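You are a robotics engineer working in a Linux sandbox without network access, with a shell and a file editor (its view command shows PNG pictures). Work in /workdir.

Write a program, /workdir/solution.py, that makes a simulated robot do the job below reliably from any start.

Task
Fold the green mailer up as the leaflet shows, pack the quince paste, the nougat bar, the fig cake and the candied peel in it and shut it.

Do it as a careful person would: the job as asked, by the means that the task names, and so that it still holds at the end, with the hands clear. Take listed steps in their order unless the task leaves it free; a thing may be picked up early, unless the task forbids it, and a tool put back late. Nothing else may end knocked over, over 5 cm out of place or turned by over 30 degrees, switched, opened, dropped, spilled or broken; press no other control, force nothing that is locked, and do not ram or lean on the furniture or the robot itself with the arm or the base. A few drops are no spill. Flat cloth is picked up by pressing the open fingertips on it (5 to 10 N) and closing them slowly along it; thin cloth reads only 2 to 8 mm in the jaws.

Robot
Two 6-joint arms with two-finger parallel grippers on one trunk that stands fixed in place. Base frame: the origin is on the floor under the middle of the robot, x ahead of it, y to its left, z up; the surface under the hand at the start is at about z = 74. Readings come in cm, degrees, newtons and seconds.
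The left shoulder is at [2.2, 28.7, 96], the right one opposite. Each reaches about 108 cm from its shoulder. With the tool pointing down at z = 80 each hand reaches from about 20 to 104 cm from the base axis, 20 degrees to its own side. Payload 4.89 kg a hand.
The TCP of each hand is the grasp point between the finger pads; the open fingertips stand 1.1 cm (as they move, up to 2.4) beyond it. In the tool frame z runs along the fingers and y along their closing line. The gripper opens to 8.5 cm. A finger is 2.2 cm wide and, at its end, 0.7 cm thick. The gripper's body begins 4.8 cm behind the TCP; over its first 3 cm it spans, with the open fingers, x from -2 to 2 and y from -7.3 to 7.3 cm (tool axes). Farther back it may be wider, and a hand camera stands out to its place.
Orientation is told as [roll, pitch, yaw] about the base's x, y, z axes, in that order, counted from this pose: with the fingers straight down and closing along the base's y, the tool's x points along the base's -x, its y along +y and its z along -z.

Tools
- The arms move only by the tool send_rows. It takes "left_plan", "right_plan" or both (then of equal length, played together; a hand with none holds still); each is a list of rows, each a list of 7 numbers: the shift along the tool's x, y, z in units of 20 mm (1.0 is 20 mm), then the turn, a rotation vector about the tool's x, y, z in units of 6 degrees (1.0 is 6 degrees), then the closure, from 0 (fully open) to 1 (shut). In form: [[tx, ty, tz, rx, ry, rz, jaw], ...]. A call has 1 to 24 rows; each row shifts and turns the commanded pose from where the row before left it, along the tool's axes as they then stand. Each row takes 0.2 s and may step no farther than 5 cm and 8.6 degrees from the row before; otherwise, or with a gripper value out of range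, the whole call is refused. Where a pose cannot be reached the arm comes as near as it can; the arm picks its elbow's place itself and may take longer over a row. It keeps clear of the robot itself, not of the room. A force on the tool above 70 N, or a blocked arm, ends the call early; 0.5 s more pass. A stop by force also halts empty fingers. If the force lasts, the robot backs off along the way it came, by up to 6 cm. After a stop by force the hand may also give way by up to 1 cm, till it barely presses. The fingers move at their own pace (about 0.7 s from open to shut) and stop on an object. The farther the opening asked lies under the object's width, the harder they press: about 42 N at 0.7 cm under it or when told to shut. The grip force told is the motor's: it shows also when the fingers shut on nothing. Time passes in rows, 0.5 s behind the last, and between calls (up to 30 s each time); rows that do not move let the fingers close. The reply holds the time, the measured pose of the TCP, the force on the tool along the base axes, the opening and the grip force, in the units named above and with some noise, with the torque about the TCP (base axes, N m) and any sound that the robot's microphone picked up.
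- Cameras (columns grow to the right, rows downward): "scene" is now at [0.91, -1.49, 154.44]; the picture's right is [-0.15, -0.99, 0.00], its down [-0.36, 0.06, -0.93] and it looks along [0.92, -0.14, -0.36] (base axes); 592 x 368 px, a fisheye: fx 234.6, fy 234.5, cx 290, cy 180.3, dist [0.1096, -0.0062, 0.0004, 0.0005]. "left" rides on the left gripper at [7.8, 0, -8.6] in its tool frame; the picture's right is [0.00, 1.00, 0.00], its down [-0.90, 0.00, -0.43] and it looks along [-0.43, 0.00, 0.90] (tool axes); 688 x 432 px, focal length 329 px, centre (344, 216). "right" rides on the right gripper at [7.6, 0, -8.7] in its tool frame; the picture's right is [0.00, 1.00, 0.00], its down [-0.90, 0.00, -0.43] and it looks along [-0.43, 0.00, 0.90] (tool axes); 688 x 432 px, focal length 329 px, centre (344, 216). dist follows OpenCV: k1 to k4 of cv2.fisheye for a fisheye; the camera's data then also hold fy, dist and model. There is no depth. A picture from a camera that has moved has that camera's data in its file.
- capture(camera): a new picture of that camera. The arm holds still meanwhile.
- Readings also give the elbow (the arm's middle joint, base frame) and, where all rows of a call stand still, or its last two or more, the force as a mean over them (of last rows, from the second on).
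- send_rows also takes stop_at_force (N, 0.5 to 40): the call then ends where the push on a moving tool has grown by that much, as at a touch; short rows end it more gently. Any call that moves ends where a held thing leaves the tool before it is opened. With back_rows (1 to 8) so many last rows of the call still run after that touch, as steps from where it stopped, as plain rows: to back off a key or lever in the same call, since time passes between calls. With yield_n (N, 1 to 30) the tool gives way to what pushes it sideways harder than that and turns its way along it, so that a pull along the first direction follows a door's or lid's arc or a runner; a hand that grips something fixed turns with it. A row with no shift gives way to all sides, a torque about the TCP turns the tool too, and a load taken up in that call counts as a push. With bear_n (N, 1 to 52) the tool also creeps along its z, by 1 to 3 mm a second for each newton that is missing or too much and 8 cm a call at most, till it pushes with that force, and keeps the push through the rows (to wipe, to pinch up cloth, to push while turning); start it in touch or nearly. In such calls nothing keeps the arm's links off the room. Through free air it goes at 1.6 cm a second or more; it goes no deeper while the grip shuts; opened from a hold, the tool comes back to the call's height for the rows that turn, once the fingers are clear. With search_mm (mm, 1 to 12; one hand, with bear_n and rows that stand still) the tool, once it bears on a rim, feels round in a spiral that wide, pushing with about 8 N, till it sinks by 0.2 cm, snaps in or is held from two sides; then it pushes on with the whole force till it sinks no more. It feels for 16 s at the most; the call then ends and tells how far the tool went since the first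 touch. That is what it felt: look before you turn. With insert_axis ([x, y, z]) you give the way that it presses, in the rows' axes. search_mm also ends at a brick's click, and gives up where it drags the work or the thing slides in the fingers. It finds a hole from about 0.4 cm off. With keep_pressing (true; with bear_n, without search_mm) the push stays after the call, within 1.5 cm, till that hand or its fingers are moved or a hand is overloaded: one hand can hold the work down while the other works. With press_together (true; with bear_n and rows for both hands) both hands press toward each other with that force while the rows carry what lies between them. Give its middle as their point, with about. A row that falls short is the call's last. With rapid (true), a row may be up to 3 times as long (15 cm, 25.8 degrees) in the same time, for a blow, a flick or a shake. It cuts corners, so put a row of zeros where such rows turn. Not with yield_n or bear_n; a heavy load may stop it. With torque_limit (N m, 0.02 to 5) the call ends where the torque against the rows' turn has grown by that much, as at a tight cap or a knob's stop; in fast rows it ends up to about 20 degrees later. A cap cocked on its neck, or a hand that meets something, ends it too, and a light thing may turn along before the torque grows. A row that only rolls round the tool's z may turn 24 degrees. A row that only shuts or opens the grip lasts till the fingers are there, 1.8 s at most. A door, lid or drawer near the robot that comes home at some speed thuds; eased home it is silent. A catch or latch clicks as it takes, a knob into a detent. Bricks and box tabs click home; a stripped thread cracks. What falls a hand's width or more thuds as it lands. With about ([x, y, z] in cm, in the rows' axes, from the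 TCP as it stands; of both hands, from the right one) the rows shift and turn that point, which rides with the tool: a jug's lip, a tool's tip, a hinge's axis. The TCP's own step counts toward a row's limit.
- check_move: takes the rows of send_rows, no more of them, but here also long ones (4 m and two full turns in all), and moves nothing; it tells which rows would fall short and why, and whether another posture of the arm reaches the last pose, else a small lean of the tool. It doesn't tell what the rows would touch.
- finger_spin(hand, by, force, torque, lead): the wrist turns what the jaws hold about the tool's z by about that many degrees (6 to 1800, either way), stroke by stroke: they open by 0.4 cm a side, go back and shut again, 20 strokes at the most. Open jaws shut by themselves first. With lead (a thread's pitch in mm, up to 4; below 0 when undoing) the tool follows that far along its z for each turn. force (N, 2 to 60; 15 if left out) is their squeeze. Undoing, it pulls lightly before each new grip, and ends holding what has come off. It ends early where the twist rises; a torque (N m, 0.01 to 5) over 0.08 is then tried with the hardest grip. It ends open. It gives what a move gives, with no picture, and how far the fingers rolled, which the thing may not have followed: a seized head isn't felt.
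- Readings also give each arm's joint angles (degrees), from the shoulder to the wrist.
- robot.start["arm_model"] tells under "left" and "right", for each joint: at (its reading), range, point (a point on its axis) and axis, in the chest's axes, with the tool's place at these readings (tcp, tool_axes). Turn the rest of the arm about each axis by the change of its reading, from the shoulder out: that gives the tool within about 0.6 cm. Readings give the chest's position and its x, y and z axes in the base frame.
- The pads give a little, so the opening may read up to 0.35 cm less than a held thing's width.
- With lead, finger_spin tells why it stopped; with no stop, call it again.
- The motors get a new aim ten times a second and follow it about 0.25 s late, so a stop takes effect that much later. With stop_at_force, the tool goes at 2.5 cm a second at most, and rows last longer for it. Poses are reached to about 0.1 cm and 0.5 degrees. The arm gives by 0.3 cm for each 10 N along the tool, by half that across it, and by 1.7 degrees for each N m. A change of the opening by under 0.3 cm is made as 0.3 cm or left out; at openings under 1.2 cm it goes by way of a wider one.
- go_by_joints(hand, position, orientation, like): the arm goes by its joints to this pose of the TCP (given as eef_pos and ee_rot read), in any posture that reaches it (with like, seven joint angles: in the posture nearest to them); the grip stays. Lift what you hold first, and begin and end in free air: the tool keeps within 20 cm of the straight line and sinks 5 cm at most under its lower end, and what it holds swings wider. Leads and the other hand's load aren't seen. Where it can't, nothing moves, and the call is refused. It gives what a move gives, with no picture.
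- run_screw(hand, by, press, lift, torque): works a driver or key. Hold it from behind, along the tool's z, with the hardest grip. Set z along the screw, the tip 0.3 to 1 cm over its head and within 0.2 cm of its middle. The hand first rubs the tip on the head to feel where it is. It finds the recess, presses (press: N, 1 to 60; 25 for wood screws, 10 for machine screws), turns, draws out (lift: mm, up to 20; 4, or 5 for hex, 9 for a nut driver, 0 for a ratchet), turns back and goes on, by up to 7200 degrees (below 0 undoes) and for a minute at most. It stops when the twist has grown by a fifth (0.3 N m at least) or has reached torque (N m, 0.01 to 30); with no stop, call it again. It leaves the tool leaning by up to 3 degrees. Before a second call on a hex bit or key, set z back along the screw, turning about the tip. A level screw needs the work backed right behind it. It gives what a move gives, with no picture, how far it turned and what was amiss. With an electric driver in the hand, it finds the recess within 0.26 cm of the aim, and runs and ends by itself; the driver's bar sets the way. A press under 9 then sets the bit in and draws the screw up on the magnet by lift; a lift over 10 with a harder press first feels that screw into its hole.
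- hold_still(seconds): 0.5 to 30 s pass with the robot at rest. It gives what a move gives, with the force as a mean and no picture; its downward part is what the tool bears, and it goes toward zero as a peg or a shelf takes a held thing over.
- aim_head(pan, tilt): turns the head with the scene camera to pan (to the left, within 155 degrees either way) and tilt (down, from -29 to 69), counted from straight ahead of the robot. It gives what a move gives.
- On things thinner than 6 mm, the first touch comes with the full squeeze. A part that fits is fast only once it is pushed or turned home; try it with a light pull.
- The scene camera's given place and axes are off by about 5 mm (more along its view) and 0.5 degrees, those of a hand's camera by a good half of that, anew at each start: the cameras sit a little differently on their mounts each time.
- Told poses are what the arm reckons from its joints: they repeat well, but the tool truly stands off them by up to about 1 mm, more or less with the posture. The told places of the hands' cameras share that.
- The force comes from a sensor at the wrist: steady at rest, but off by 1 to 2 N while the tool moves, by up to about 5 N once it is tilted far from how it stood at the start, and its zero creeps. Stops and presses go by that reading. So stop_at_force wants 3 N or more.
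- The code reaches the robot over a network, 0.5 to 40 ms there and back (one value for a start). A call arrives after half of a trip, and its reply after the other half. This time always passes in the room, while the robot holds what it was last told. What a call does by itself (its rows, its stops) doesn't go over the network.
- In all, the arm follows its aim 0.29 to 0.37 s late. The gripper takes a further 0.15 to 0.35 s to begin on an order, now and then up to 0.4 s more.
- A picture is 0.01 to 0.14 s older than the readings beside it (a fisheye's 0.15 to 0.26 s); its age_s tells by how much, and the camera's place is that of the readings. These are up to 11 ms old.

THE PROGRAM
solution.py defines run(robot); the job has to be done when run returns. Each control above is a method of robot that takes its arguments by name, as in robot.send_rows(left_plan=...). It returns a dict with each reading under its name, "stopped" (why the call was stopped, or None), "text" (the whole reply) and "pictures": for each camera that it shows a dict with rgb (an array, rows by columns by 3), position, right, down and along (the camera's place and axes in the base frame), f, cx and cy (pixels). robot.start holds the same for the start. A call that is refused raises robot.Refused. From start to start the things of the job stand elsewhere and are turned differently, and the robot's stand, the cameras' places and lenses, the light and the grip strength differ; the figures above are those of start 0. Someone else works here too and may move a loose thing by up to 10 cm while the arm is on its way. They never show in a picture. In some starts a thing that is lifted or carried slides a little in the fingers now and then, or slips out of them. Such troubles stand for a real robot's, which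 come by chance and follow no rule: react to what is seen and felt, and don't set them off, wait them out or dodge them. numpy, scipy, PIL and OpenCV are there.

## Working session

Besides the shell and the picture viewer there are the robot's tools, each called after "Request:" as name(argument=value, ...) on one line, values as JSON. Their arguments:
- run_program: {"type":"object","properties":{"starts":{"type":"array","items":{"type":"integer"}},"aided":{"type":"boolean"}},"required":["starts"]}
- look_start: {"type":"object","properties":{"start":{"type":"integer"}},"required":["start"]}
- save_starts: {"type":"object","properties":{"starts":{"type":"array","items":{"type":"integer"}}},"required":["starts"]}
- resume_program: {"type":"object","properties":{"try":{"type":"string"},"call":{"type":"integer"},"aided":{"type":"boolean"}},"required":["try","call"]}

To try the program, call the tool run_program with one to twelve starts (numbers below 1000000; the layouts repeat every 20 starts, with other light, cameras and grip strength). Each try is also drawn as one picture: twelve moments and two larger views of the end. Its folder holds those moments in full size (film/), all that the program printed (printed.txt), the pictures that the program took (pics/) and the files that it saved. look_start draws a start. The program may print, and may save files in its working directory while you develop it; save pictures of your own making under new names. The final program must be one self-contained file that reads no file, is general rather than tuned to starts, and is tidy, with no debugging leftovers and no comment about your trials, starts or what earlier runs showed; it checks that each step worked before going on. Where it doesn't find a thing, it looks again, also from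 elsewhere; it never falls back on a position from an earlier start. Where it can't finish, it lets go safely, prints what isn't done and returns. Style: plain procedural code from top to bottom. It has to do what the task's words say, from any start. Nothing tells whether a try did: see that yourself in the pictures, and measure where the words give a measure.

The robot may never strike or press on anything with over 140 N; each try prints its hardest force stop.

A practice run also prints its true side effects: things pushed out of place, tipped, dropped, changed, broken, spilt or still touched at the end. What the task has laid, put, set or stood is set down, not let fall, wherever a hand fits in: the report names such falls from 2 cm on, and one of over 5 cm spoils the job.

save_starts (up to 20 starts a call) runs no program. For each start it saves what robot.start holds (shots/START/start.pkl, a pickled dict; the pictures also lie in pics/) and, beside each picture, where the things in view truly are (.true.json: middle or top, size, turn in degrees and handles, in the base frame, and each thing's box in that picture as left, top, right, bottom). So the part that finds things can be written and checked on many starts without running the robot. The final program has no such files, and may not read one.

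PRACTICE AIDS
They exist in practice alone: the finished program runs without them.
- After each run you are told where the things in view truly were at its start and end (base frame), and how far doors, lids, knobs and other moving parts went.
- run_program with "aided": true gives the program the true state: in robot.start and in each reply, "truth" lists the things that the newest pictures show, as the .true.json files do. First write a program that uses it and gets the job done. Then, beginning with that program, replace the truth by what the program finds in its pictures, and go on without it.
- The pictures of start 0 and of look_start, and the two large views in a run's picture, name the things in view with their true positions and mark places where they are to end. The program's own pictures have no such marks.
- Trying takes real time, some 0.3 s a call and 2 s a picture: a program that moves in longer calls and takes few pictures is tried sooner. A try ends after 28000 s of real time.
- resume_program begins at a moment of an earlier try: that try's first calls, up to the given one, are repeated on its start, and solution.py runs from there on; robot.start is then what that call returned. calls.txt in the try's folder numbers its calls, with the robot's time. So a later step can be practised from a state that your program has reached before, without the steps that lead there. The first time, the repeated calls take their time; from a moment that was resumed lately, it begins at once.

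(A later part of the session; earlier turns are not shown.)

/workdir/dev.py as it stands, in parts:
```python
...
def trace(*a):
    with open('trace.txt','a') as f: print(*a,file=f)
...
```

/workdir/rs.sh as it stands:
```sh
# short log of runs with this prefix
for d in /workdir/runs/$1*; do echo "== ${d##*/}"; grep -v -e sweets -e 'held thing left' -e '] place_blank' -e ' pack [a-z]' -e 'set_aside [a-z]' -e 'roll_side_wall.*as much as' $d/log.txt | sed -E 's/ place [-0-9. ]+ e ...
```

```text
truly, parts that move: green mailer right inner wall turns from 90 (shut) to 0 (open) degrees: 0 at the start, 0 to 110 on the way, 89.1 at the end; green mailer left front ear turns from 90 (shut) to 0 (open) degrees: -0 at the start, -19.2 to 148.7 on the way, 89.5 at the end; green mailer front wall turns from 90 (shut) to 0 (open) degrees: 0 at the start, 0 to 143.2 on the way, 89.1 at the end; green mailer right wall top turns from 90 (shut) to 0 (open) degrees: 0 at the start, 0 to 99.5 on the way, 90.2 at the end; green mailer right back ear turns from 90 (shut) to 0 (open) degrees: 0 at the start, -54.3 to 144 on the way, 89.5 at the end; green mailer right lid wing turns from 90 (shut) to 0 (open) degrees: 0 at the start, 0 to 155.4 on the way, 91.4 at the end; green mailer right outer wall turns from 90 (shut) to 0 (open) degrees: -0 at the start, -0 to 90.4 on the way, 89.5 at the end; green mailer right front ear turns from 90 (shut) to 0 (open) degrees: -0 at the start, -19.2 to 148.7 on the way, 89.5 at the end
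Backing off: stopped in row 17 (left hand): the held thing left the tool; the commanded pose is now the measured one
The mailer is folded, packed and shut.

start 214: the program ran to its end; ended at 746 s after 343 calls; force stops 0; side effects: none; picture: runs/057_start214/film.png
truly, at the start (base frame, cm): green mailer middle [64.2, -10.2, 74.1], turned -93.0 degrees; quince paste middle [66.2, 20.6, 74.9], turned -5.0 degrees; green mailer inside top [64.6, -10.2, 74.3], turned -93.0 degrees; nougat bar middle [76.9, 26.9, 74.8], turned 32.0 degrees; fig cake middle [56.8, -40.3, 74.9], turned -58.0 degrees; candied peel middle [70.7, -44.6, 74.8], turned -123.0 degrees; green mailer left inner wall middle [65.2, 9.0, 74.1], turned to 0.0 degrees (shut 90.0, open 0.0); green mailer left wall top middle [65.1, 5.8, 74.1], turned to 0.0 degrees (shut 90.0, open 0.0); green mailer left outer wall middle [64.9, 2.6, 74.1], turned to -0.0 degrees (shut 90.0, open 0.0); green mailer right inner wall middle [63.1, -29.3, 74.1], turned to 0.0 degrees (shut 90.0, open 0.0); green mailer left back ear middle [73.2, 1.3, 74.1], turned to 0.0 degrees (shut 90.0, open 0.0); green mailer left front ear middle [56.4, 2.3, 74.1], turned to -0.0 degrees (shut 90.0, open 0.0); green mailer right wall top middle [63.3, -26.1, 74.1], turned to 0.0 degrees (shut 90.0, open 0.0); green mailer right outer wall middle [63.5, -22.9, 74.1], turned to -0.0 degrees (shut 90.0, open 0.0); green mailer left lid wing middle [81.8, -0.3, 74.1], turned to 0.0 degrees (shut 90.0, open 0.0); green mailer right front ear middle [55.1, -21.7, 74.1], turned to -0.0 degrees (shut 90.0, open 0.0)
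truly, at the end (base frame, cm): green mailer middle [58.8, 0.0, 74.1], turned -95.0 degrees; quince paste middle [61.6, 3.8, 75.2], turned 84.0 degrees; green mailer inside top [59.2, 0.0, 74.3], turned -95.0 degrees; nougat bar middle [57.1, 3.8, 75.1], turned 84.0 degrees; fig cake middle [56.5, -4.0, 75.2], turned -96.0 degrees; candied peel middle [61.0, -4.1, 75.1], turned -96.0 degrees; green mailer left lid wing middle [65.3, 10.3, 85.5], turned to 0.0 degrees (shut 90.0, open 0.0); green mailer right lid wing middle [61.4, -8.9, 85.5], turned to 91.4 degrees (shut 90.0, open 0.0); green mailer tuck flap middle [64.3, -0.5, 93.5], turned to -0.1 degrees (shut 90.0, open 0.0); green mailer left wall top middle [59.6, 9.5, 80.0], turned to 85.2 degrees (shut 90.0, open 0.0); green mailer right wall top middle [57.9, -9.4, 79.9], turned to 91.1 degrees (shut 90.0, open 0.0); green mailer lid middle [64.3, -0.5, 85.4], turned to 0.7 degrees (shut 90.0, open 0.0); green mailer left outer wall middle [59.7, 9.9, 77.1], turned to 89.5 degrees (shut 90.0, open 0.0); green mailer right outer wall middle [57.8, -9.8, 77.1], turned to 89.5 degrees (shut 90.0, open 0.0); green mailer left inner wall middle [59.6, 9.1, 77.2], turned to 94.0 degrees (shut 90.0, open 0.0); green mailer right inner wall middle [57.9, -9.1, 77.1], turned to 88.2 degrees (shut 90.0, open 0.0)
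truly, parts that move: green mailer left inner wall turns from 90 (shut) to 0 (open) degrees: 0 at the start, 0 to 111 on the way, 94 at the end; green mailer left wall top turns from 90 (shut) to 0 (open) degrees: 0 at the start, -0.7 to 86.4 on the way, 85.2 at the end; green mailer left outer wall turns from 90 (shut) to 0 (open) degrees: -0 at the start, -0 to 90.5 on the way, 89.5 at the end; green mailer right inner wall turns from 90 (shut) to 0 (open) degrees: 0 at the start, 0 to 110.6 on the way, 88.2 at the end; green mailer left back ear turns from 90 (shut) to 0 (open) degrees: 0 at the start, -51.7 to 147.5 on the way, 89.5 at the end; green mailer left front ear turns from 90 (shut) to 0 (open) degrees: -0 at the start, -23 to 147.4 on the way, 89.5 at the end; green mailer right wall top turns from 90 (shut) to 0 (open) degrees: 0 at the start, 0 to 99.6 on the way, 91.1 at the end; green mailer right outer wall turns from 90 (shut) to 0 (open) degrees: -0 at the start, -0 to 90.4 on the way, 89.5 at the end
Not done: shut it (not folded as it should be: right wing).

start 215: the program ran to its end; ended at 810 s after 392 calls; force stops 0; side effects: none; picture: runs/057_start215/film.png
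truly, at the start (base frame, cm): green mailer middle [71.8, 0.0, 74.1], turned -57.0 degrees; quince paste middle [68.9, 29.0, 74.9], turned -139.0 degrees; green mailer inside top [72.1, 0.2, 74.3], turned -57.0 degrees; nougat bar middle [69.8, 39.6, 74.8], turned -100.0 degrees; fig cake middle [64.8, -45.4, 74.9], turned 106.0 degrees; candied peel middle [84.6, -31.4, 74.8], turned -165.0 degrees; green mailer left inner wall middle [61.5, 16.1, 74.1], turned to 0.0 degrees (shut 90.0, open 0.0); green mailer left wall top middle [63.2, 13.4, 74.1], turned to 0.0 degrees (shut 90.0, open 0.0); green mailer right front ear middle [71.1, -14.7, 74.1], turned to -0.0 degrees (shut 90.0, open 0.0); green mailer left outer wall middle [64.9, 10.7, 74.1], turned to -0.0 degrees (shut 90.0, open 0.0); green mailer right inner wall middle [82.1, -16.2, 74.1], turned to 0.0 degrees (shut 90.0, open 0.0); green mailer left back ear middle [72.4, 14.6, 74.1], turned to 0.0 degrees (shut 90.0, open 0.0); green mailer right wall top middle [80.4, -13.5, 74.1], turned to 0.0 degrees (shut 90.0, open 0.0); green mailer left front ear middle [58.2, 5.5, 74.1], turned to -0.0 degrees (shut 90.0, open 0.0); green mailer right outer wall middle [78.6, -10.8, 74.1], turned to -0.0 degrees (shut 90.0, open 0.0); green mailer left lid wing middle [80.3, 18.3, 74.1], turned to 0.0 degrees (shut 90.0, open 0.0)
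truly, at the end (base frame, cm): green mailer right wall top middle [62.5, -9.6, 79.9], turned to 93.0 degrees (shut 90.0, open 0.0); green mailer left wall top middle [61.9, 9.5, 80.0], turned to 86.1 degrees (shut 90.0, open 0.0); green mailer right lid wing middle [62.5, -8.7, 77.6], turned to 91.9 degrees (shut 90.0, open 0.0); green mailer left lid wing middle [61.9, 8.6, 77.6], turned to 91.1 degrees (shut 90.0, open 0.0); green mailer right outer wall middle [62.5, -9.9, 77.1], turned to 89.5 degrees (shut 90.0, open 0.0); green mailer left outer wall middle [61.9, 9.8, 77.1], turned to 89.5 degrees (shut 90.0, open 0.0); green mailer right inner wall middle [62.5, -9.2, 77.1], turned to 86.3 degrees (shut 90.0, open 0.0); green mailer left inner wall middle [61.9, 9.1, 77.1], turned to 93.2 degrees (shut 90.0, open 0.0); green mailer lid middle [62.2, 0.0, 79.7], turned to 91.1 degrees (shut 90.0, open 0.0); green mailer front wall middle [56.5, -0.2, 77.0], turned to 89.1 degrees (shut 90.0, open 0.0); green mailer tuck flap middle [56.8, -0.2, 76.9], turned to 88.4 degrees (shut 90.0, open 0.0); green mailer back wall middle [67.8, 0.1, 77.1], turned to 91.3 degrees (shut 90.0, open 0.0)
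truly, parts that move: green mailer left inner wall turns from 90 (shut) to 0 (open) degrees: 0 at the start, 0 to 109.9 on the way, 93.2 at the end; green mailer left wall top turns from 90 (shut) to 0 (open) degrees: 0 at the start, -0.6 to 94.8 on the way, 86.1 at the end; green mailer right front ear turns from 90 (shut) to 0 (open) degrees: -0 at the start, -17.1 to 149.3 on the way, 89.5 at the end; green mailer left outer wall turns from 90 (shut) to 0 (open) degrees: -0 at the start, -0 to 90.4 on the way, 89.5 at the end; green mailer right inner wall turns from 90 (shut) to 0 (open) degrees: 0 at the start, 0 to 99.1 on the way, 86.3 at the end; green mailer left back ear turns from 90 (shut) to 0 (open) degrees: 0 at the start, -52 to 145.2 on the way, 89.5 at the end; green mailer right wall top turns from 90 (shut) to 0 (open) degrees: 0 at the start, 0 to 99.3 on the way, 93 at the end; green mailer left front ear turns from 90 (shut) to 0 (open) degrees: -0 at the start, -17.1 to 145.5 on the way, 89.5 at the end
Backing off: the fingers met something over the front wall
The mailer is folded, packed and shut.

start 216: the program ran to its end; ended at 184 s after 106 calls; force stops 0; side effects: none; picture: runs/057_start216/film.png
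truly, at the start (base frame, cm): green mailer middle [79.8, -8.4, 74.1], turned 167.0 degrees; quince paste middle [71.3, 32.0, 74.9], turned 125.0 degrees; green mailer inside top [79.7, -8.8, 74.3], turned 167.0 degrees; nougat bar middle [73.3, 23.3, 74.8], turned 149.0 degrees; fig cake middle [62.3, -36.9, 74.9], turned -118.0 degrees; candied peel middle [76.1, -50.3, 74.8], turned 119.0 degrees; green mailer tuck flap middle [74.0, -32.7, 74.1], turned to -0.0 degrees (shut 90.0, open 0.0); green mailer lid middle [75.9, -24.9, 74.1], turned to -0.0 degrees (shut 90.0, open 0.0); green mailer right lid wing middle [65.3, -22.5, 74.1], turned to 0.0 degrees (shut 90.0, open 0.0); green mailer left lid wing middle [86.4, -27.5, 74.1], turned to 0.0 degrees (shut 90.0, open 0.0); green mailer right inner wall middle [61.1, -4.0, 74.1], turned to 0.0 degrees (shut 90.0, open 0.0); green mailer right front ear middle [70.1, 2.5, 74.1], turned to -0.0 degrees (shut 90.0, open 0.0); green mailer right wall top middle [64.2, -4.7, 74.1], turned to 0.0 degrees (shut 90.0, open 0.0); green mailer back wall middle [77.8, -16.8, 74.1], turned to -0.0 degrees (shut 90.0, open 0.0); green mailer right outer wall middle [67.4, -5.5, 74.1], turned to -0.0 degrees (shut 90.0, open 0.0); green mailer right back ear middle [66.2, -13.9, 74.1], turned to 0.0 degrees (shut 90.0, open 0.0)
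truly, at the end (base frame, cm): green mailer middle [73.3, 4.4, 74.2], turned 179.0 degrees; quince paste middle [74.1, 37.9, 74.9], turned 126.0 degrees; green mailer inside top [73.3, 4.0, 74.3], turned 179.0 degrees; nougat bar middle [62.2, 37.8, 74.8], turned 150.0 degrees; fig cake middle [62.3, -36.9, 74.9], turned -118.0 degrees; candied peel middle [76.1, -50.3, 74.8], turned 119.0 degrees; green mailer right front ear middle [61.5, 13.0, 74.2], turned to 0.0 degrees (shut 90.0, open 0.0); green mailer left lid wing middle [83.8, -12.8, 74.2], turned to 0.1 degrees (shut 90.0, open 0.0); green mailer right wall top middle [57.3, 4.7, 74.1], turned to 0.0 degrees (shut 90.0, open 0.0); green mailer right inner wall middle [54.2, 4.7, 74.2], turned to 0.1 degrees (shut 90.0, open 0.0); green mailer right outer wall middle [60.6, 4.6, 74.2], turned to -0.0 degrees (shut 90.0, open 0.0); green mailer tuck flap middle [72.9, -20.6, 74.2], turned to 0.1 degrees (shut 90.0, open 0.0); green mailer lid middle [73.0, -12.5, 74.2], turned to -0.0 degrees (shut 90.0, open 0.0); green mailer left back ear middle [85.1, -4.2, 74.2], turned to 0.0 degrees (shut 90.0, open 0.0); green mailer right back ear middle [61.2, -3.8, 74.2], turned to 0.0 degrees (shut 90.0, open 0.0); green mailer front wall middle [73.5, 12.9, 74.2], turned to 0.0 degrees (shut 90.0, open 0.0)
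truly, parts that move: green mailer tuck flap turns from 90 (shut) to 0 (open) degrees: -0 at the start, -0 to 0.1 on the way, 0.1 at the end; green mailer lid turns from 90 (shut) to 0 (open) degrees: -0 at the start, -0 to -0 on the way, -0 at the end; green mailer right lid wing turns from 90 (shut) to 0 (open) degrees: 0 at the start, 0 to 0 on the way, 0 at the end; green mailer left lid wing turns from 90 (shut) to 0 (open) degrees: 0 at the start, 0 to 0.1 on the way, 0.1 at the end; green mailer right inner wall turns from 90 (shut) to 0 (open) degrees: 0 at the start, 0 to 0.1 on the way, 0.1 at the end; green mailer right front ear turns from 90 (shut) to 0 (open) degrees: -0 at the start, -0 to -0 on the way, 0 at the end; green mailer right wall top turns from 90 (shut) to 0 (open) degrees: 0 at the start, 0 to 0 on the way, 0 at the end; green mailer back wall turns from 90 (shut) to 0 (open) degrees: -0 at the start, -0 to -0 on the way, 0 at the end
Not done: fold the mailer, pack it, shut it (the flat mailer could not be slid to the edge of the table).
```

```bash
cd /workdir; for s in 202 203 208 214 216; do sh rs.sh 057_start$s | grep -v -e 'heard: click' | tail -14; done
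```

```text
== 057_start202
#12 calibrate place 66.0 -9.9 -90.9 err 0.01 0.17 0.1 edge 48.00000000000033
  !! #49 set_aside:557<make_room:1033 stopped in row 5 (left hand): the force on the tool changed by as much as was asked
#65 slide_blank 55.5 0.0 -90.0
#72 slide_blank 55.5 0.0 -90.0
#97 [160] look ag 0.98 c0 F=0/0 FW=81/84 BW=32/-0 RFE=-3/-5 LFE=-4/-5 RIW=4/0
#112 [206] look ag 0.96 c0 F=1/1 BW=95/-0 lid=4/6 RBE=-27/-25 LBE=-29/-25 LW=-4/0
#123 [222] look ag 0.96 c0 RFE=-8/-5 LBE=-25/-25 RIW=0/0
#140 [256] look ag 0.97 c0 BW=88/-0 lid=-21/-19 RFE=-12/-5 ROW=-4/0 RIW=7/0 LW=0/0
#159 [309] look ag 0.97 c0 BW=83/-0 RFE=90/87 RBE=90/85 RIW=2/0 RW=-3/0
#178 [359] look ag 0.97 c0 FW=84/84 LFE=90/86 LBE=87/84 ROW=-1/0 LIW=5/0
#217 [432] look ag 0.97 c0 LOW=50/50 LWT=45/45 LIW=72/63
#250 [495] look ag 0.97 c0 LOW=50/50 RW=-0/0
#283 [557] look ag 0.97 c0 LOW=51/51
#158 [313] look ag 0.97 c0 BW=84/-0 RFE=90/86 RBE=92/86 RIW=4/0
#177 [364] look ag 0.97 c0 FW=85/84 LFE=90/87 LBE=89/85
#213 [437] look ag 0.96 c2 FW=90/84 BW=87/-0 lid=-16/-19 LBE=89/90 LOW=90/90 LWT=90/88 LIW=90/91 RW=3/0
#249 [508] look ag 0.95 c4 RFE=90/90 ROW=91/90 RWT=90/90 RIW=90/89
  !! #258 pack:895 stopped in row 5 (left hand): the force on the tool changed by as much as was asked
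#265 [542] look ag 0.95 c4 FW=89/90 BW=88/89
#281 [570] look ag 0.95 c4
#303 [605] look ag 0.95 c4 RBE=94/90
#320 [641] look ag 0.94 c4
  !! #329 pack:895 stopped in row 5 (right hand): the force on the tool changed by as much as was asked
#336 [674] look ag 0.93 c4
#352 [717] look ag 0.90 c4 FW=93/90 BW=92/89 lid=2/1 TF=-15/-0 RW=79/91 LW=-6/0
#366 [753] look ag 0.90 c4 lid=2/1 RW=75/91
#384 [795] look ag 0.90 c4 lid=2/0 RW=77/91
== 057_start208
#12 calibrate place 62.7 10.2 -114.4 err -0.06 -0.06 0.6 edge 47.900000000000325
TROUBLE make_room not found: quince paste
#104 [204] look ag 0.97 c0 RFE=-15/-10 LBE=-27/-27 LIW=1/0
#121 [240] look ag 0.97 c0 BW=89/-0 lid=-21/-19 LW=0/0
#140 [292] look ag 0.98 c0 BW=84/-0 RFE=90/86 RBE=90/85
#159 [344] look ag 0.98 c0 LFE=91/87 LBE=88/86
#194 [416] look ag 0.97 c2 FW=91/85 BW=88/-0 LBE=88/90 LOW=91/90 LWT=90/86 LIW=90/94
#229 [488] look ag 0.96 c4 RFE=89/90 ROW=92/90 RWT=90/91 RIW=90/88
  !! #239 pack:895 stopped in row 5 (left hand): the force on the tool changed by as much as was asked
#246 [525] look ag 0.95 c4 FW=90/90 BW=89/89
#263 [560] look ag 0.95 c4
#279 [592] look ag 0.95 c4
#296 [627] look ag 0.94 c4
#312 [670] look ag 0.92 c4 lid=0/0 TF=-4/1 RW=81/91
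#326 [705] look ag 0.92 c4 lid=0/1 RW=77/91 LW=-4/0
#340 [741] look ag 0.92 c4 lid=1/1 RW=77/91
== 057_start216
#12 calibrate place 79.7 -8.4 166.8 err -0.09 -0.04 -0.2 edge 53.1000000000004
#54 slide_blank 73.0 4.5 181.7
#61 slide_blank 73.2 4.5 -180.9
#68 slide_blank 73.2 4.5 -181.0
#75 slide_blank 73.2 4.5 -180.9
#82 slide_blank 73.2 4.5 -180.9
#89 slide_blank 73.2 4.5 -180.9
#96 slide_blank 73.2 4.5 -180.9
#103 slide_blank 73.2 4.5 -180.9
TROUBLE place_blank the flat mailer could not be slid to the edge of the table
```

```bash
cd /workdir && cat v4.py v2.py v3.py m2.py; ls runs/057_start208 runs/057_start208/pics | head -70; cat runs/057_start208/log.txt
```

```text
exec(open('v2.py').read())
d=load(sys.argv[1]); state['place']=d['before']['place']; d['P']=[capture(s) for s in HAND]; ex=d['expected']
pl,fo=fit_mailer(d['P'],d['before']['place'],{**d['before']['folds'],**ex},ex)
print(pl,f'ag {agreement(d["P"],pl,fo):.2f}',' '.join(f"{sh(n)}={fo[n]:.0f}/{d['truth'].get(n.replace('wing','lid wing'),{}).get('now',-99):.0f}" for n in fo))
a=overlay(d['P'],pl,fo); b=np.hstack([np.dstack([255*p['telling']*(1-p['green']),255*p['green'],80*p['telling']])[::-1,::-1] for p in d['P'][::-1]]).astype(np.uint8)
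Image.fromarray(np.vstack([a,b])).save('pics/a.png')
exec(open('main.py').read())
import pickle,glob,time,sys
from PIL import Image
np.set_printoptions(precision=2,suppress=True,linewidth=200)
def sh(n): return ''.join(w[0] for w in n.split()).upper() if n!='lid' else n
class R:
    def capture(s,camera): return dict(pictures={camera:s.p[camera]})
def load(f):
    d=pickle.load(open(f,'rb')); state.update(d['state']); state['robot']=rb=R()
    rb.p={HAND[p['side']]:p for p in d['pics']}; d['P']=[capture(s) for s in HAND]; return d
def overlay(P,place,folds):
    out=[]
    for p in P[::-1]:
        a=(p['rgb']*(.7+.3*p['free'][...,None])).astype(np.uint8).copy()
        for o,n in folded_panels(place,folds): cv2.polylines(a,[np.round(project(p,o)*16).astype(np.int32)],True,(255,0,255),1,cv2.LINE_AA,4)
        out.append(a[::-1,::-1])
    return np.hstack(out)
exec(open('v2.py').read())
for f in sys.argv[1:]:
    d=load(f); ex={k:v for k,v in d['expected'].items() if 'top' not in k and 'inner' not in k}
    t=time.time(); pl,fo=fit_mailer(d['P'],d['before']['place'],{**d['before']['folds'],**ex},ex)
    h=list(ex)[0].split()[0]
    print(f[5:],f'{time.time()-t:.1f}s ag {agreement(d["P"],pl,fo):.2f}',' '.join(f"{sh(n)}={fo[n]:.0f}/{d['truth'].get(n.replace('wing','lid wing'),{}).get('now',-99):.0f}" for n in fo if h in n))
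import sys
from PIL import Image,ImageDraw
fs=sys.argv[2:]; cols=int(sys.argv[1])
M=Image.new('RGB',(688*cols,432*((len(fs)+cols-1)//cols)))
for i,f in enumerate(fs):
    im=Image.open(f).convert('RGB').rotate(180); ImageDraw.Draw(im).text((4,4),f,fill='yellow'); M.paste(im,((i%cols)*688,(i//cols)*432))
M.save('pics/a.png')
runs/057_start208:
calls.txt
film
film.png
log.txt
pics
printed.txt
s0000_calibrate.pkl
s0000_make_room.pkl
solution.py
trace.txt

runs/057_start208/pics:
000_left.json
000_left.png
000_right.json
000_right.png
000_scene.json
000_scene.png
002_right.json
002_right.png
003_left.json
003_left.png
005_right.json
005_right.png
006_left.json
006_left.png
009_right.json
009_right.png
010_left.json
010_left.png
013_right.json
013_right.png
014_left.json
014_left.png
017_right.json
017_right.png
018_left.json
018_left.png
020_right.json
020_right.png
021_left.json
021_left.png
023_right.json
023_right.png
024_left.json
024_left.png
027_right.json
027_right.png
028_left.json
028_left.png
030_right.json
030_right.png
031_left.json
031_left.png
034_right.json
034_right.png
035_left.json
035_left.png
#12 calibrate place 62.7 10.2 -114.4 err -0.06 -0.06 0.6 edge 47.900000000000325 {1: array([-0.04, -0.05,  0.37, -0.16, -0.1 , -0.2 ]), -1: array([-0.07,  0.14,  0.07, -0.24,  0.26,  0.16])}
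#18 sweets f:60 -26 90(0.0 0.0 -1) q:83 41 50(0.1 -0.0 -1) c:78 -15 59(0.1 0.1 0)
#24 sweets f:59 -26 92(-0.0 0.1 1) q:83 41 50(0.0 -0.0 -1) c:78 -15 59(-0.0 0.0 0)
#30 sweets c:78 -15 60(0.1 0.1 1) f:60 -26 91(0.1 -0.0 0) n:89 22 48(0.1 0.2 -1)
TROUBLE make_room not found: quince paste
```

```bash
cd /workdir && python3 m2.py 2 runs/057_start208/pics/021_left.png runs/057_start208/pics/028_left.png; cp pics/a.png pics/b.png; python3 v4.py runs/057_start203/s0352_look.pkl
```

```text
[ 62.56   0.07 -90.02] ag 0.90 F=1/-99 FW=93/90 BW=92/89 lid=2/1 TF=-15/-0 RFE=90/90 LFE=90/90 RBE=94/90 LBE=89/90 ROW=91/90 LOW=92/90 RWT=90/90 LWT=90/88 RIW=90/89 LIW=90/91 RW=79/91 LW=-6/0
```

View /workdir/pics/b.png

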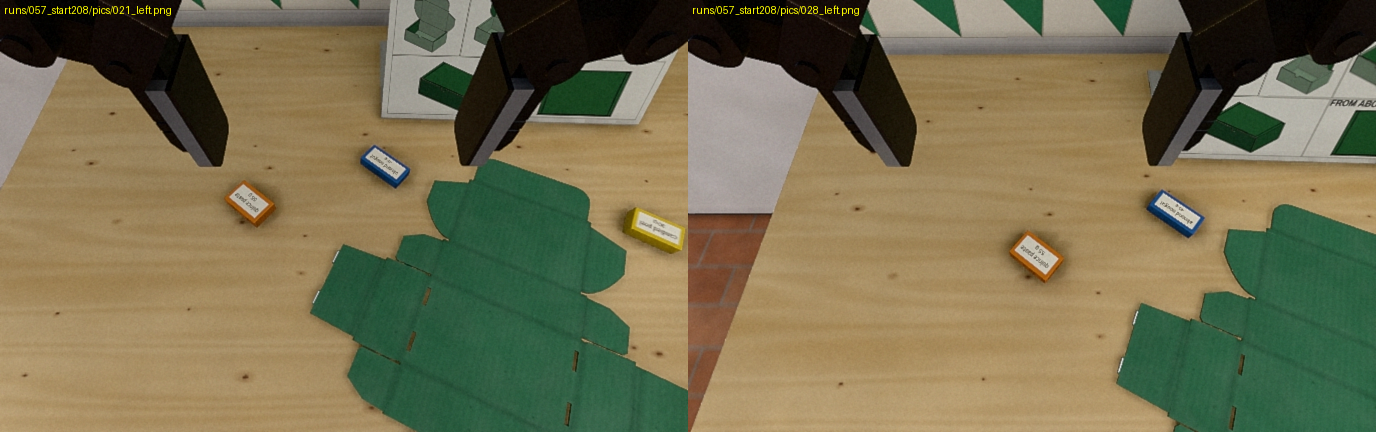

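View /workdir/pics/a.png

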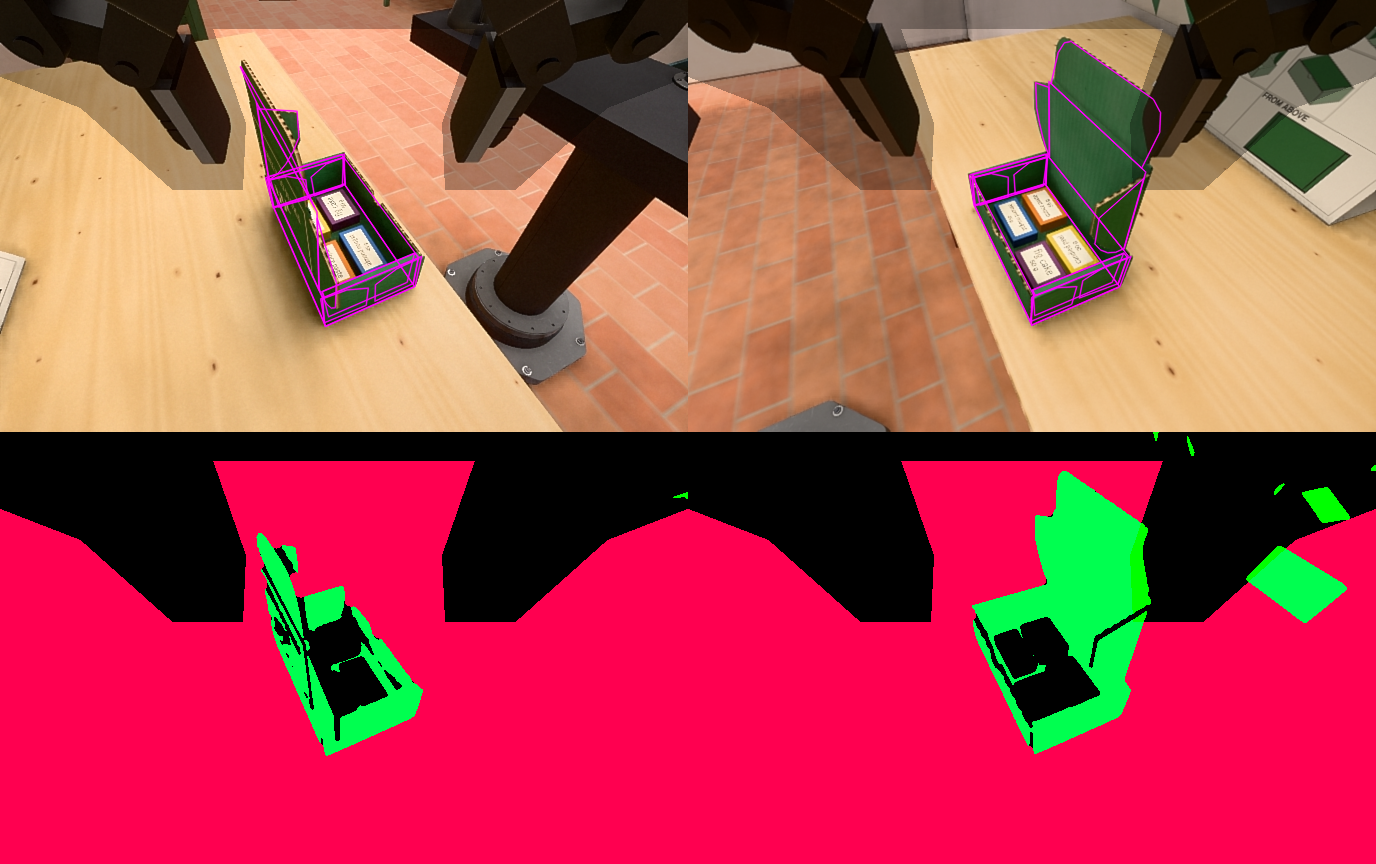

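```bash
cd /workdir && cat > tr.sh <<'E'
# tr.sh run from to
awk -v a=$2 -v b=$3 '{k=substr($1,2)+0} k>=a&&k<=b' /workdir/runs/$1/trace.txt | sed -E 's/<fold_side:[0-9]+//; s/<(fold|pack|shut)_box:[0-9]+//; s/roll_side_wall//; s/; the commanded.*//; s/stopped in row//; s/the force on the tool changed by as much as was asked/TOUCH/; s/the held thing left the tool/LEFT/' | cut -c1-170
E
sh tr.sh 057_start202 186 209; echo; sh tr.sh 057_start202 222 238; grep -E "^#(178|217|250) " runs/057_start202/log.txt | cut -c1-80
```

```text
#186 [380] raise_side_wall:770 |l -10.4 0.0 10.1 F -0 1 -0 g0.00/33 |r 3.6 -5.7 2.6 F 1 0 2 g0.28/39
#187 [383] raise_side_wall:771 |l -23.0 -0.0 5.1 F 1 1 -0 g0.00/33 |r 3.6 -5.7 2.6 F 1 0 2 g0.28/39
#188 [384] :796 |l -22.0 -0.0 4.5 F 0 1 -0 g5.48/0 |r 3.6 -5.7 2.6 F 1 0 2 g0.28/38
#189 [386] :797 |l -11.0 -0.0 7.5 F -1 2 -0 g5.48/0 |r 3.6 -5.7 2.6 F 2 -1 2 g0.28/39
#190 [388] :798 |l -8.1 -0.0 4.7 F -1 2 4 g5.52/1 |r 3.7 -5.8 2.6 F 3 -1 2 g0.28/39
#191 [390] :800 |l -8.1 -0.0 4.0 F 0 1 3 g4.64/1 |r 3.6 -5.7 2.6 F 2 -1 0 g0.28/39
#192 [391] :800 |l -8.3 -0.0 3.4 F 1 0 2 g3.44/2 |r 3.6 -5.7 2.6 F -1 1 0 g0.28/39
#193 [394] :801 |l -8.3 -0.1 1.2 F 0 0 0 g3.52/1 |r 3.6 -5.7 2.6 F 0 -0 0 g0.28/39
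#194 [395] :804 |l -8.6 0.0 1.4 F -1 -0 -3 g2.56/2 |r 3.6 -5.7 2.7 F 2 0 2 g0.28/39
#195 [397] :804 |l -8.8 -0.0 1.8 F -0 -0 -4 g2.24/3 |r 3.6 -5.7 2.7 F 1 1 3 g0.28/38
#196 [398] :804 |l -9.1 -0.0 2.3 F 1 0 -1 g1.88/1 |r 3.6 -5.8 2.6 F -0 -1 3 g0.28/38  5 (left hand): LEFT
#197 [399] :804 |l -9.1 -0.0 2.3 F -1 0 1 g1.88/2 |r 3.5 -5.7 2.7 F 2 -0 -1 g0.28/39
#198 [400] :804 |l -9.4 0.0 2.7 F -3 1 -0 g1.40/7 |r 3.5 -5.7 2.8 F 3 -1 0 g0.28/39
#199 [402] :805 |l -9.6 0.0 2.8 F -3 1 -3 g0.92/33 |r 3.5 -5.7 2.9 F 3 -1 2 g0.28/39
#200 [405] :806 |l -9.6 0.0 2.3 F -1 1 0 g0.92/32 |r 3.5 -5.7 2.7 F 2 -1 0 g0.28/39  12 (left hand): TOUCH
#201 [407] set_jaws:188<:807 |l -9.6 0.0 2.3 F 0 -0 -1 g2.00/0 |r 3.5 -5.7 2.7 F 0 0 0 g0.28/39
#202 [408] :808 |l -9.0 -0.0 2.9 F -1 0 -1 g2.04/1 |r 3.5 -5.8 2.7 F 2 -0 1 g0.28/39
#203 [409] :809 |l -8.9 -0.0 8.0 F 0 0 -1 g2.00/0 |r 3.5 -5.7 2.6 F 0 -0 0 g0.28/39
#204 [411] :811 |l -9.3 -0.0 7.0 F 0 -0 -0 g0.00/34 |r 3.5 -5.7 2.7 F 0 -1 1 g0.28/39
#205 [414] :812 |l -9.2 -0.0 6.4 F 2 -7 28 g0.00/34 |r 3.5 -5.7 2.6 F 0 1 -2 g0.28/38
#206 [414] :813 |l -9.4 0.0 8.0 F 1 -0 -0 g0.00/34 |r 3.5 -5.7 2.7 F 0 0 0 g0.28/39
#207 [416] :811 |l -9.4 -3.0 7.0 F 0 -0 0 g0.00/34 |r 3.5 -5.7 2.6 F 1 -0 1 g0.28/38
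#208 [419] :812 |l -9.1 -3.0 6.3 F 3 -5 31 g0.00/34 |r 3.5 -5.7 2.6 F 0 1 -1 g0.28/39
#209 [420] :813 |l -9.4 -3.1 8.0 F 0 0 -0 g0.00/34 |r 3.5 -5.7 2.7 F 1 -1 1 g0.28/39

#222 [446] :796 |l -22.0 0.0 4.5 F 1 2 0 g5.56/0 |r 3.6 -5.7 2.8 F 1 -1 1 g0.28/39
#223 [448] :797 |l -11.0 0.1 7.6 F -1 1 1 g5.56/0 |r 3.6 -5.7 2.8 F 2 -1 1 g0.28/39
#224 [450] :798 |l -8.1 0.1 4.7 F -1 2 1 g5.56/0 |r 3.6 -5.7 2.8 F 3 -1 1 g0.28/39
#225 [451] :800 |l -8.1 0.0 3.9 F -1 1 -1 g4.68/1 |r 3.6 -5.7 2.8 F 2 -1 0 g0.28/39
#226 [454] :800 |l -8.3 0.0 3.3 F -1 1 -1 g3.36/2 |r 3.6 -5.7 2.8 F 3 -1 1 g0.28/39
#227 [456] :801 |l -8.3 0.0 1.2 F -1 -0 1 g3.40/2 |r 3.6 -5.7 2.8 F 2 -0 0 g0.28/39
#228 [458] :804 |l -8.6 0.1 1.5 F -0 -1 -2 g2.80/1 |r 3.6 -5.7 2.8 F 1 0 2 g0.28/38
#229 [460] :804 |l -8.8 0.0 1.9 F 0 1 -1 g2.40/1 |r 3.6 -5.7 2.8 F 1 -0 1 g0.28/39
#230 [462] :804 |l -9.0 0.1 2.2 F -1 -0 -3 g1.84/2 |r 3.6 -5.7 2.9 F 2 0 2 g0.28/39
#231 [463] :804 |l -9.4 0.1 2.5 F -3 0 -5 g1.12/4 |r 3.6 -5.7 3.0 F 4 -0 4 g0.28/39
#232 [466] :805 |l -9.5 0.1 2.7 F -1 0 -8 g0.96/34 |r 3.5 -5.7 3.1 F 2 0 8 g0.28/39
#233 [469] :806 |l -9.4 0.1 1.8 F -1 -0 1 g0.92/34 |r 3.6 -5.8 2.8 F 1 0 -0 g0.28/39  14 (left hand): TOUCH
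#234 [471] set_jaws:188<:807 |l -9.4 0.1 1.9 F 0 -0 0 g2.00/0 |r 3.6 -5.8 2.8 F 1 -0 1 g0.28/39
#235 [472] :808 |l -9.0 -0.1 3.0 F -0 -0 -0 g2.00/0 |r 3.6 -5.8 2.8 F 1 -0 1 g0.28/39
#236 [474] :809 |l -9.0 -0.1 7.9 F 0 0 -0 g2.00/0 |r 3.6 -5.8 2.8 F 0 -0 1 g0.28/39
#237 [475] :811 |l -9.4 -0.1 6.9 F 0 0 -0 g0.00/33 |r 3.5 -5.8 2.8 F 1 -0 1 g0.28/39
#238 [478] :812 |l -9.3 -0.0 6.3 F 1 -7 28 g0.00/34 |r 3.5 -5.8 2.8 F -0 1 -1 g0.28/39
#178 [359] look place 58.0 -0.0 -90.5 err -0.05 0.08 -0.5 ag 0.97 clicks 0 FW=84
#217 [432] look place 57.9 0.0 -90.7 err 0.01 0.01 0.3 ag 0.97 clicks 0 LOW=50/5
#250 [495] look place 57.9 -0.1 -91.3 err -0.02 0.05 -0.3 ag 0.97 clicks 0 LOW=5
```

```bash
cd /workdir && cat d2.py d3.txt | head -50; sed -n 1,200p dry.py | head -90
```

```text
import dry,sys,json,pickle
exec(open('main.py').read())
EDGE=[57,52.5,47.7,53,37.5,42.5,43,52,49,50,48,47.5,52,47.5,46,52.5,51,50,38,50]
def setup(s):
    global F,T
    F=dry.Fake(); F.edge=EDGE[s]
    T={t['name']:t for h in('left','right','scene') for t in json.load(open(f'shots/{s}/pics/000_{h}.true.json'))['things']}
    state.update(robot=F,reply=F.start,clicks=0,folds=dict(FLAT),side={},mount={k:np.zeros(6) for k in HAND},edge=EDGE[s])
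    state['aim']={k:(*measured(k),OPEN) for k in HAND}
    state['sweets']={n:vec(*T[n]['centre'][:2],T[n]['yaw']) for n in SWEETS}
    state['place']=vec(*T['green mailer']['centre'][:2],T['green mailer']['yaw'])
def capture(side): return None
def find_sweets(p): return {n:v.copy() for n,v in state['sweets'].items()}
def find_blank(p): return state['place']
def holding(s): return True
def finger_gap(s): return .3
def calibrate(): pass
def look(e):
    state['folds'].update(e); rep('work'); take_pictures({k:look_pose(k) for k in HAND}); rep('look')
VERB=True
def rep(t):
    r=F.report()
    if VERB: print(f'{F.t:.0f}',t,r)
def cloud():
    P=[]
    for o,n in folded_panels(state['place'],state['folds']):
        c=o.mean(0)
        for a,b in zip(o,np.roll(o,1,0)):
            for t in (1,.7,.4): P+=list(c+t*(np.linspace(a,b,int(np.linalg.norm(a-b)/.8)+2)-c))
    return np.array(P)
def watch(names):
    for n in names:
        def w(*a,_f=globals()[n],_n=n,**k):
            rep('..'); r=_f(*a,**k); rep(_n+str([x for x in a if not isinstance(x,np.ndarray)])); return r
        globals()[n]=w
exec(sys.argv[1])
import inspect
setup(int(sys.argv[2])); VERB=False
make_room(); place_blank(); look({}); VERB=True
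F.obst=lambda:{'B':CL[0]}
CL=[cloud()]
mv=move; first=[True]
def move(*a,**k):
    CL[0]=cloud(); w=F.w; F.w={}
    r=mv(*a,**k)
    fr=inspect.stack()[1]
    b={x:v for x,v in F.w.items() if x[0]=='B' and (v[0]<2.5 if first[0] or fr.function=='take_pictures' else v[0]<1.2 and v[1]!='finger')}
    if b: print('    ',fr.function,fr.lineno,' '.join(f'{x}={v[0]:.1f}({v[1]})' for x,v in b.items()))
    first[0]=fr.function=='take_pictures'
    for x,v in w.items(): F.note(x,*v)
import pickle,numpy as np,copy
from scipy.spatial.transform import Rotation as Rot
from scipy.spatial import cKDTree
R0=np.diag([-1.,1,-1])
ST=pickle.load(open('/workdir/shots/2/start.pkl','rb'))
IDX=[0,1,3,4,5,6]
class Arm:
    def __init__(s,h):
        m=ST['arm_model'][h]; s.h=h
        s.q0=np.array(m['at'])[IDX]; s.rng=np.array(m['range'])[IDX]
        s.pt=np.array(m['point'])[IDX]+[0,0,96]; s.ax=np.array(m['axis'])[IDX]; s.ax/=np.linalg.norm(s.ax,axis=1)[:,None]
        s.tcp=np.array(m['tcp'])+[0,0,96]; s.R=Rot.from_matrix(np.array(m['tool_axes']).T).as_matrix(); s.q=s.q0.copy()
    def fk(s,q):
        R=np.eye(3); t=np.zeros(3); P=[]; Ax=[]
        for i in range(6):
            P.append(R@s.pt[i]+t); Ax.append(R@s.ax[i])
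            r=Rot.from_rotvec(Ax[-1]*np.radians(q[i]-s.q0[i])).as_matrix()
            R=r@R; t=r@(t-P[-1])+P[-1]
        return R@s.tcp+t,R@s.R,np.array(P),np.array(Ax)
    def ik(s,p,R):
        q=s.q.copy()
        for _ in range(40):
            p0,Ra,P,Ax=s.fk(q)
            e=np.r_[p-p0,30*Rot.from_matrix(R@Ra.T).as_rotvec()]
            if np.linalg.norm(e)<.02: break
            J=np.r_[np.cross(Ax,p0-P).T,30*Ax.T]
            d=np.degrees(J.T@np.linalg.solve(J@J.T+.5*np.eye(6),e))
            q=np.clip(q+d*min(1,15/np.abs(d).max()),s.rng[:,0],s.rng[:,1])
        s.q=q; s.err=np.linalg.norm(e)
    def caps(s):
        p,R,P,Ax=s.fk(s.q); z=R[:,2]; w=p-24.2*z
        el=P[2]+Ax[2]*((P[1]-P[2])@Ax[2])
        u=(P[4]-P[3]); u/=np.linalg.norm(u); v=w-P[4]; v/=np.linalg.norm(v)
        return {'upper':(P[1],el,6),'elbow':(el,P[2],6.2),'fore':(P[2],P[3],4.5),'w1':(P[3]-u*2.5,P[4],4.2),'w2':(P[4]-v*2.5,w,4.2),'w3':(w-z*3,p-15*z,4.)}
def boxpts(c,h,d=.5):
    g=[np.linspace(-a,a,max(2,int(2*a/d)+1)) for a in h]
    P=np.stack(np.meshgrid(*g,indexing='ij'),-1).reshape(-1,3)
    return P[(np.abs(np.abs(P)-h)<1e-6).any(1)]+c
HC={}
def handpts(gap):
    k=round(gap*4)/4
    if k in HC: return HC[k]
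    s=k/2; t=np.sqrt(5.75**2-(s-.57)**2)-3.32; P=[]; N=[]
    for d in np.arange(0,9.1,.4):
        o=np.interp(d,[0,.8,3.75,5.1,8.8],[s+.7,s+1.25,s+1.4,s+3.15,max(6.2,min(7.3,s+4.5))]); i=s if d<3.75 else np.interp(d,[3.75,7],[s,0])
        xw=np.interp(d,[0,3.75,4.2,7,7.5],[1.1,1.1,1.5,1.95,1.95])
        for sg in(-1,1):
            for y in np.linspace(i,o,max(2,int((o-i)/.6)+1)):
                for x in(-xw,0,xw): P.append([x,sg*y,t-d]); N.append('finger')
    for nm,c,h in(('body',[0,0,-7.5],[2,4.5,1.6]),('body',[0,0,-12],[3.75,3.9,3.2]),('cam',[8.1,0,-9.7],[1.7,1.5,1.6]),('cam',[5.5,0,-11.3],[1.8,.7,1]),('block',[-4.7,0,-10],[1.1,1.9,1.9])):
        b=boxpts(np.array(c),np.array(h),.7); P+=list(b); N+=[nm]*len(b)
    HC[k]=np.array(P),np.array(N); return HC[k]
class Refused(Exception): pass
class Fake:
    Refused=Refused
    def __init__(s,verbose=True):
        s.arm={h:Arm(h) for h in('left','right')}; s.pose={h:list(s.arm[h].fk(s.arm[h].q)[:2]) for h in s.arm}
        s.gap={h:8.5 for h in s.arm}; s.t=0; s.reset(); s.start=s.reply(); s.obst=None
    def reset(s): s.w={}
    def note(s,k,v,info=''):
        if k not in s.w or v<s.w[k][0]: s.w[k]=(v,info)
    def report(s):
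        o=' '.join(f'{k}={v:.1f}{"("+i+")" if i else ""}' for k,(v,i) in sorted(s.w.items())); s.reset(); return o
    def reply(s):
        r=dict(stopped=None,text='',clock=s.t,pictures={})
        for h in s.arm:
            p,R=s.pose[h]; r[h+'_eef_pos']=list(p); r[h+'_ee_rot']=list(Rot.from_matrix(R@R0).as_euler('xyz',degrees=True))
            r[h+'_finger_gap']=s.gap[h]; r[h+'_contact_force']=[0,0,0]; r[h+'_finger_force']=0; r[h+'_torque']=[0,0,0]
        return r
    def cloud(s,h):
        p,R=s.pose[h]; P,N=handpts(s.gap[h]); P=P@R.T+p; rad=np.zeros(len(P)); P=[P]; N=[N]; rad=[rad]
        for n,(a,b,r) in s.arm[h].caps().items():
            k=int(np.linalg.norm(b-a)/1.5)+2; P.append(np.linspace(a,b,k)); N.append([n]*k); rad.append([r]*k)
        return np.concatenate(P),np.concatenate(N),np.concatenate(rad)
    def check(s):
        C={h:s.cloud(h) for h in s.arm}
        (P,N,r),(Q,M,t)=C['left'],C['right']
        for rr in np.unique(t):
            k=np.where(t==rr)[0]; d,i=cKDTree(Q[k]).query(P); d=d-r-rr; j=d.argmin(); s.note('gap',d[j],N[j]+'-'+M[k[i[j]]])
        for h,(P,N,r) in C.items():
            a=s.arm[h]; z=np.where((N!='finger')&(P[:,0]+r>getattr(s,'edge',0)),P[:,2]-r-74,99); j=z.argmin(); s.note('tab',z[j],h[0]+N[j])
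            m=np.minimum(a.q-a.rng[:,0],a.rng[:,1]-a.q); s.note('lim',m.min(),h[0]+str(m.argmin()))
            s.note('sing',min(abs(a.q[4]),180-abs(a.q[4])),h[0])
            if a.err>.1: s.note('ERR',-a.err,h[0])
            if s.obst is not None:
                for nm,O in s.obst().items():
                    d,i=cKDTree(O).query(P); d=d-r; j=d.argmin(); s.note(nm+h[0],d[j],N[j])
    def send_rows(s,left_plan=None,right_plan=None,**kw):
        plans={h:p for h,p in(('left',left_plan),('right',right_plan)) if p}
        for i in range(len(next(iter(plans.values())))):
```

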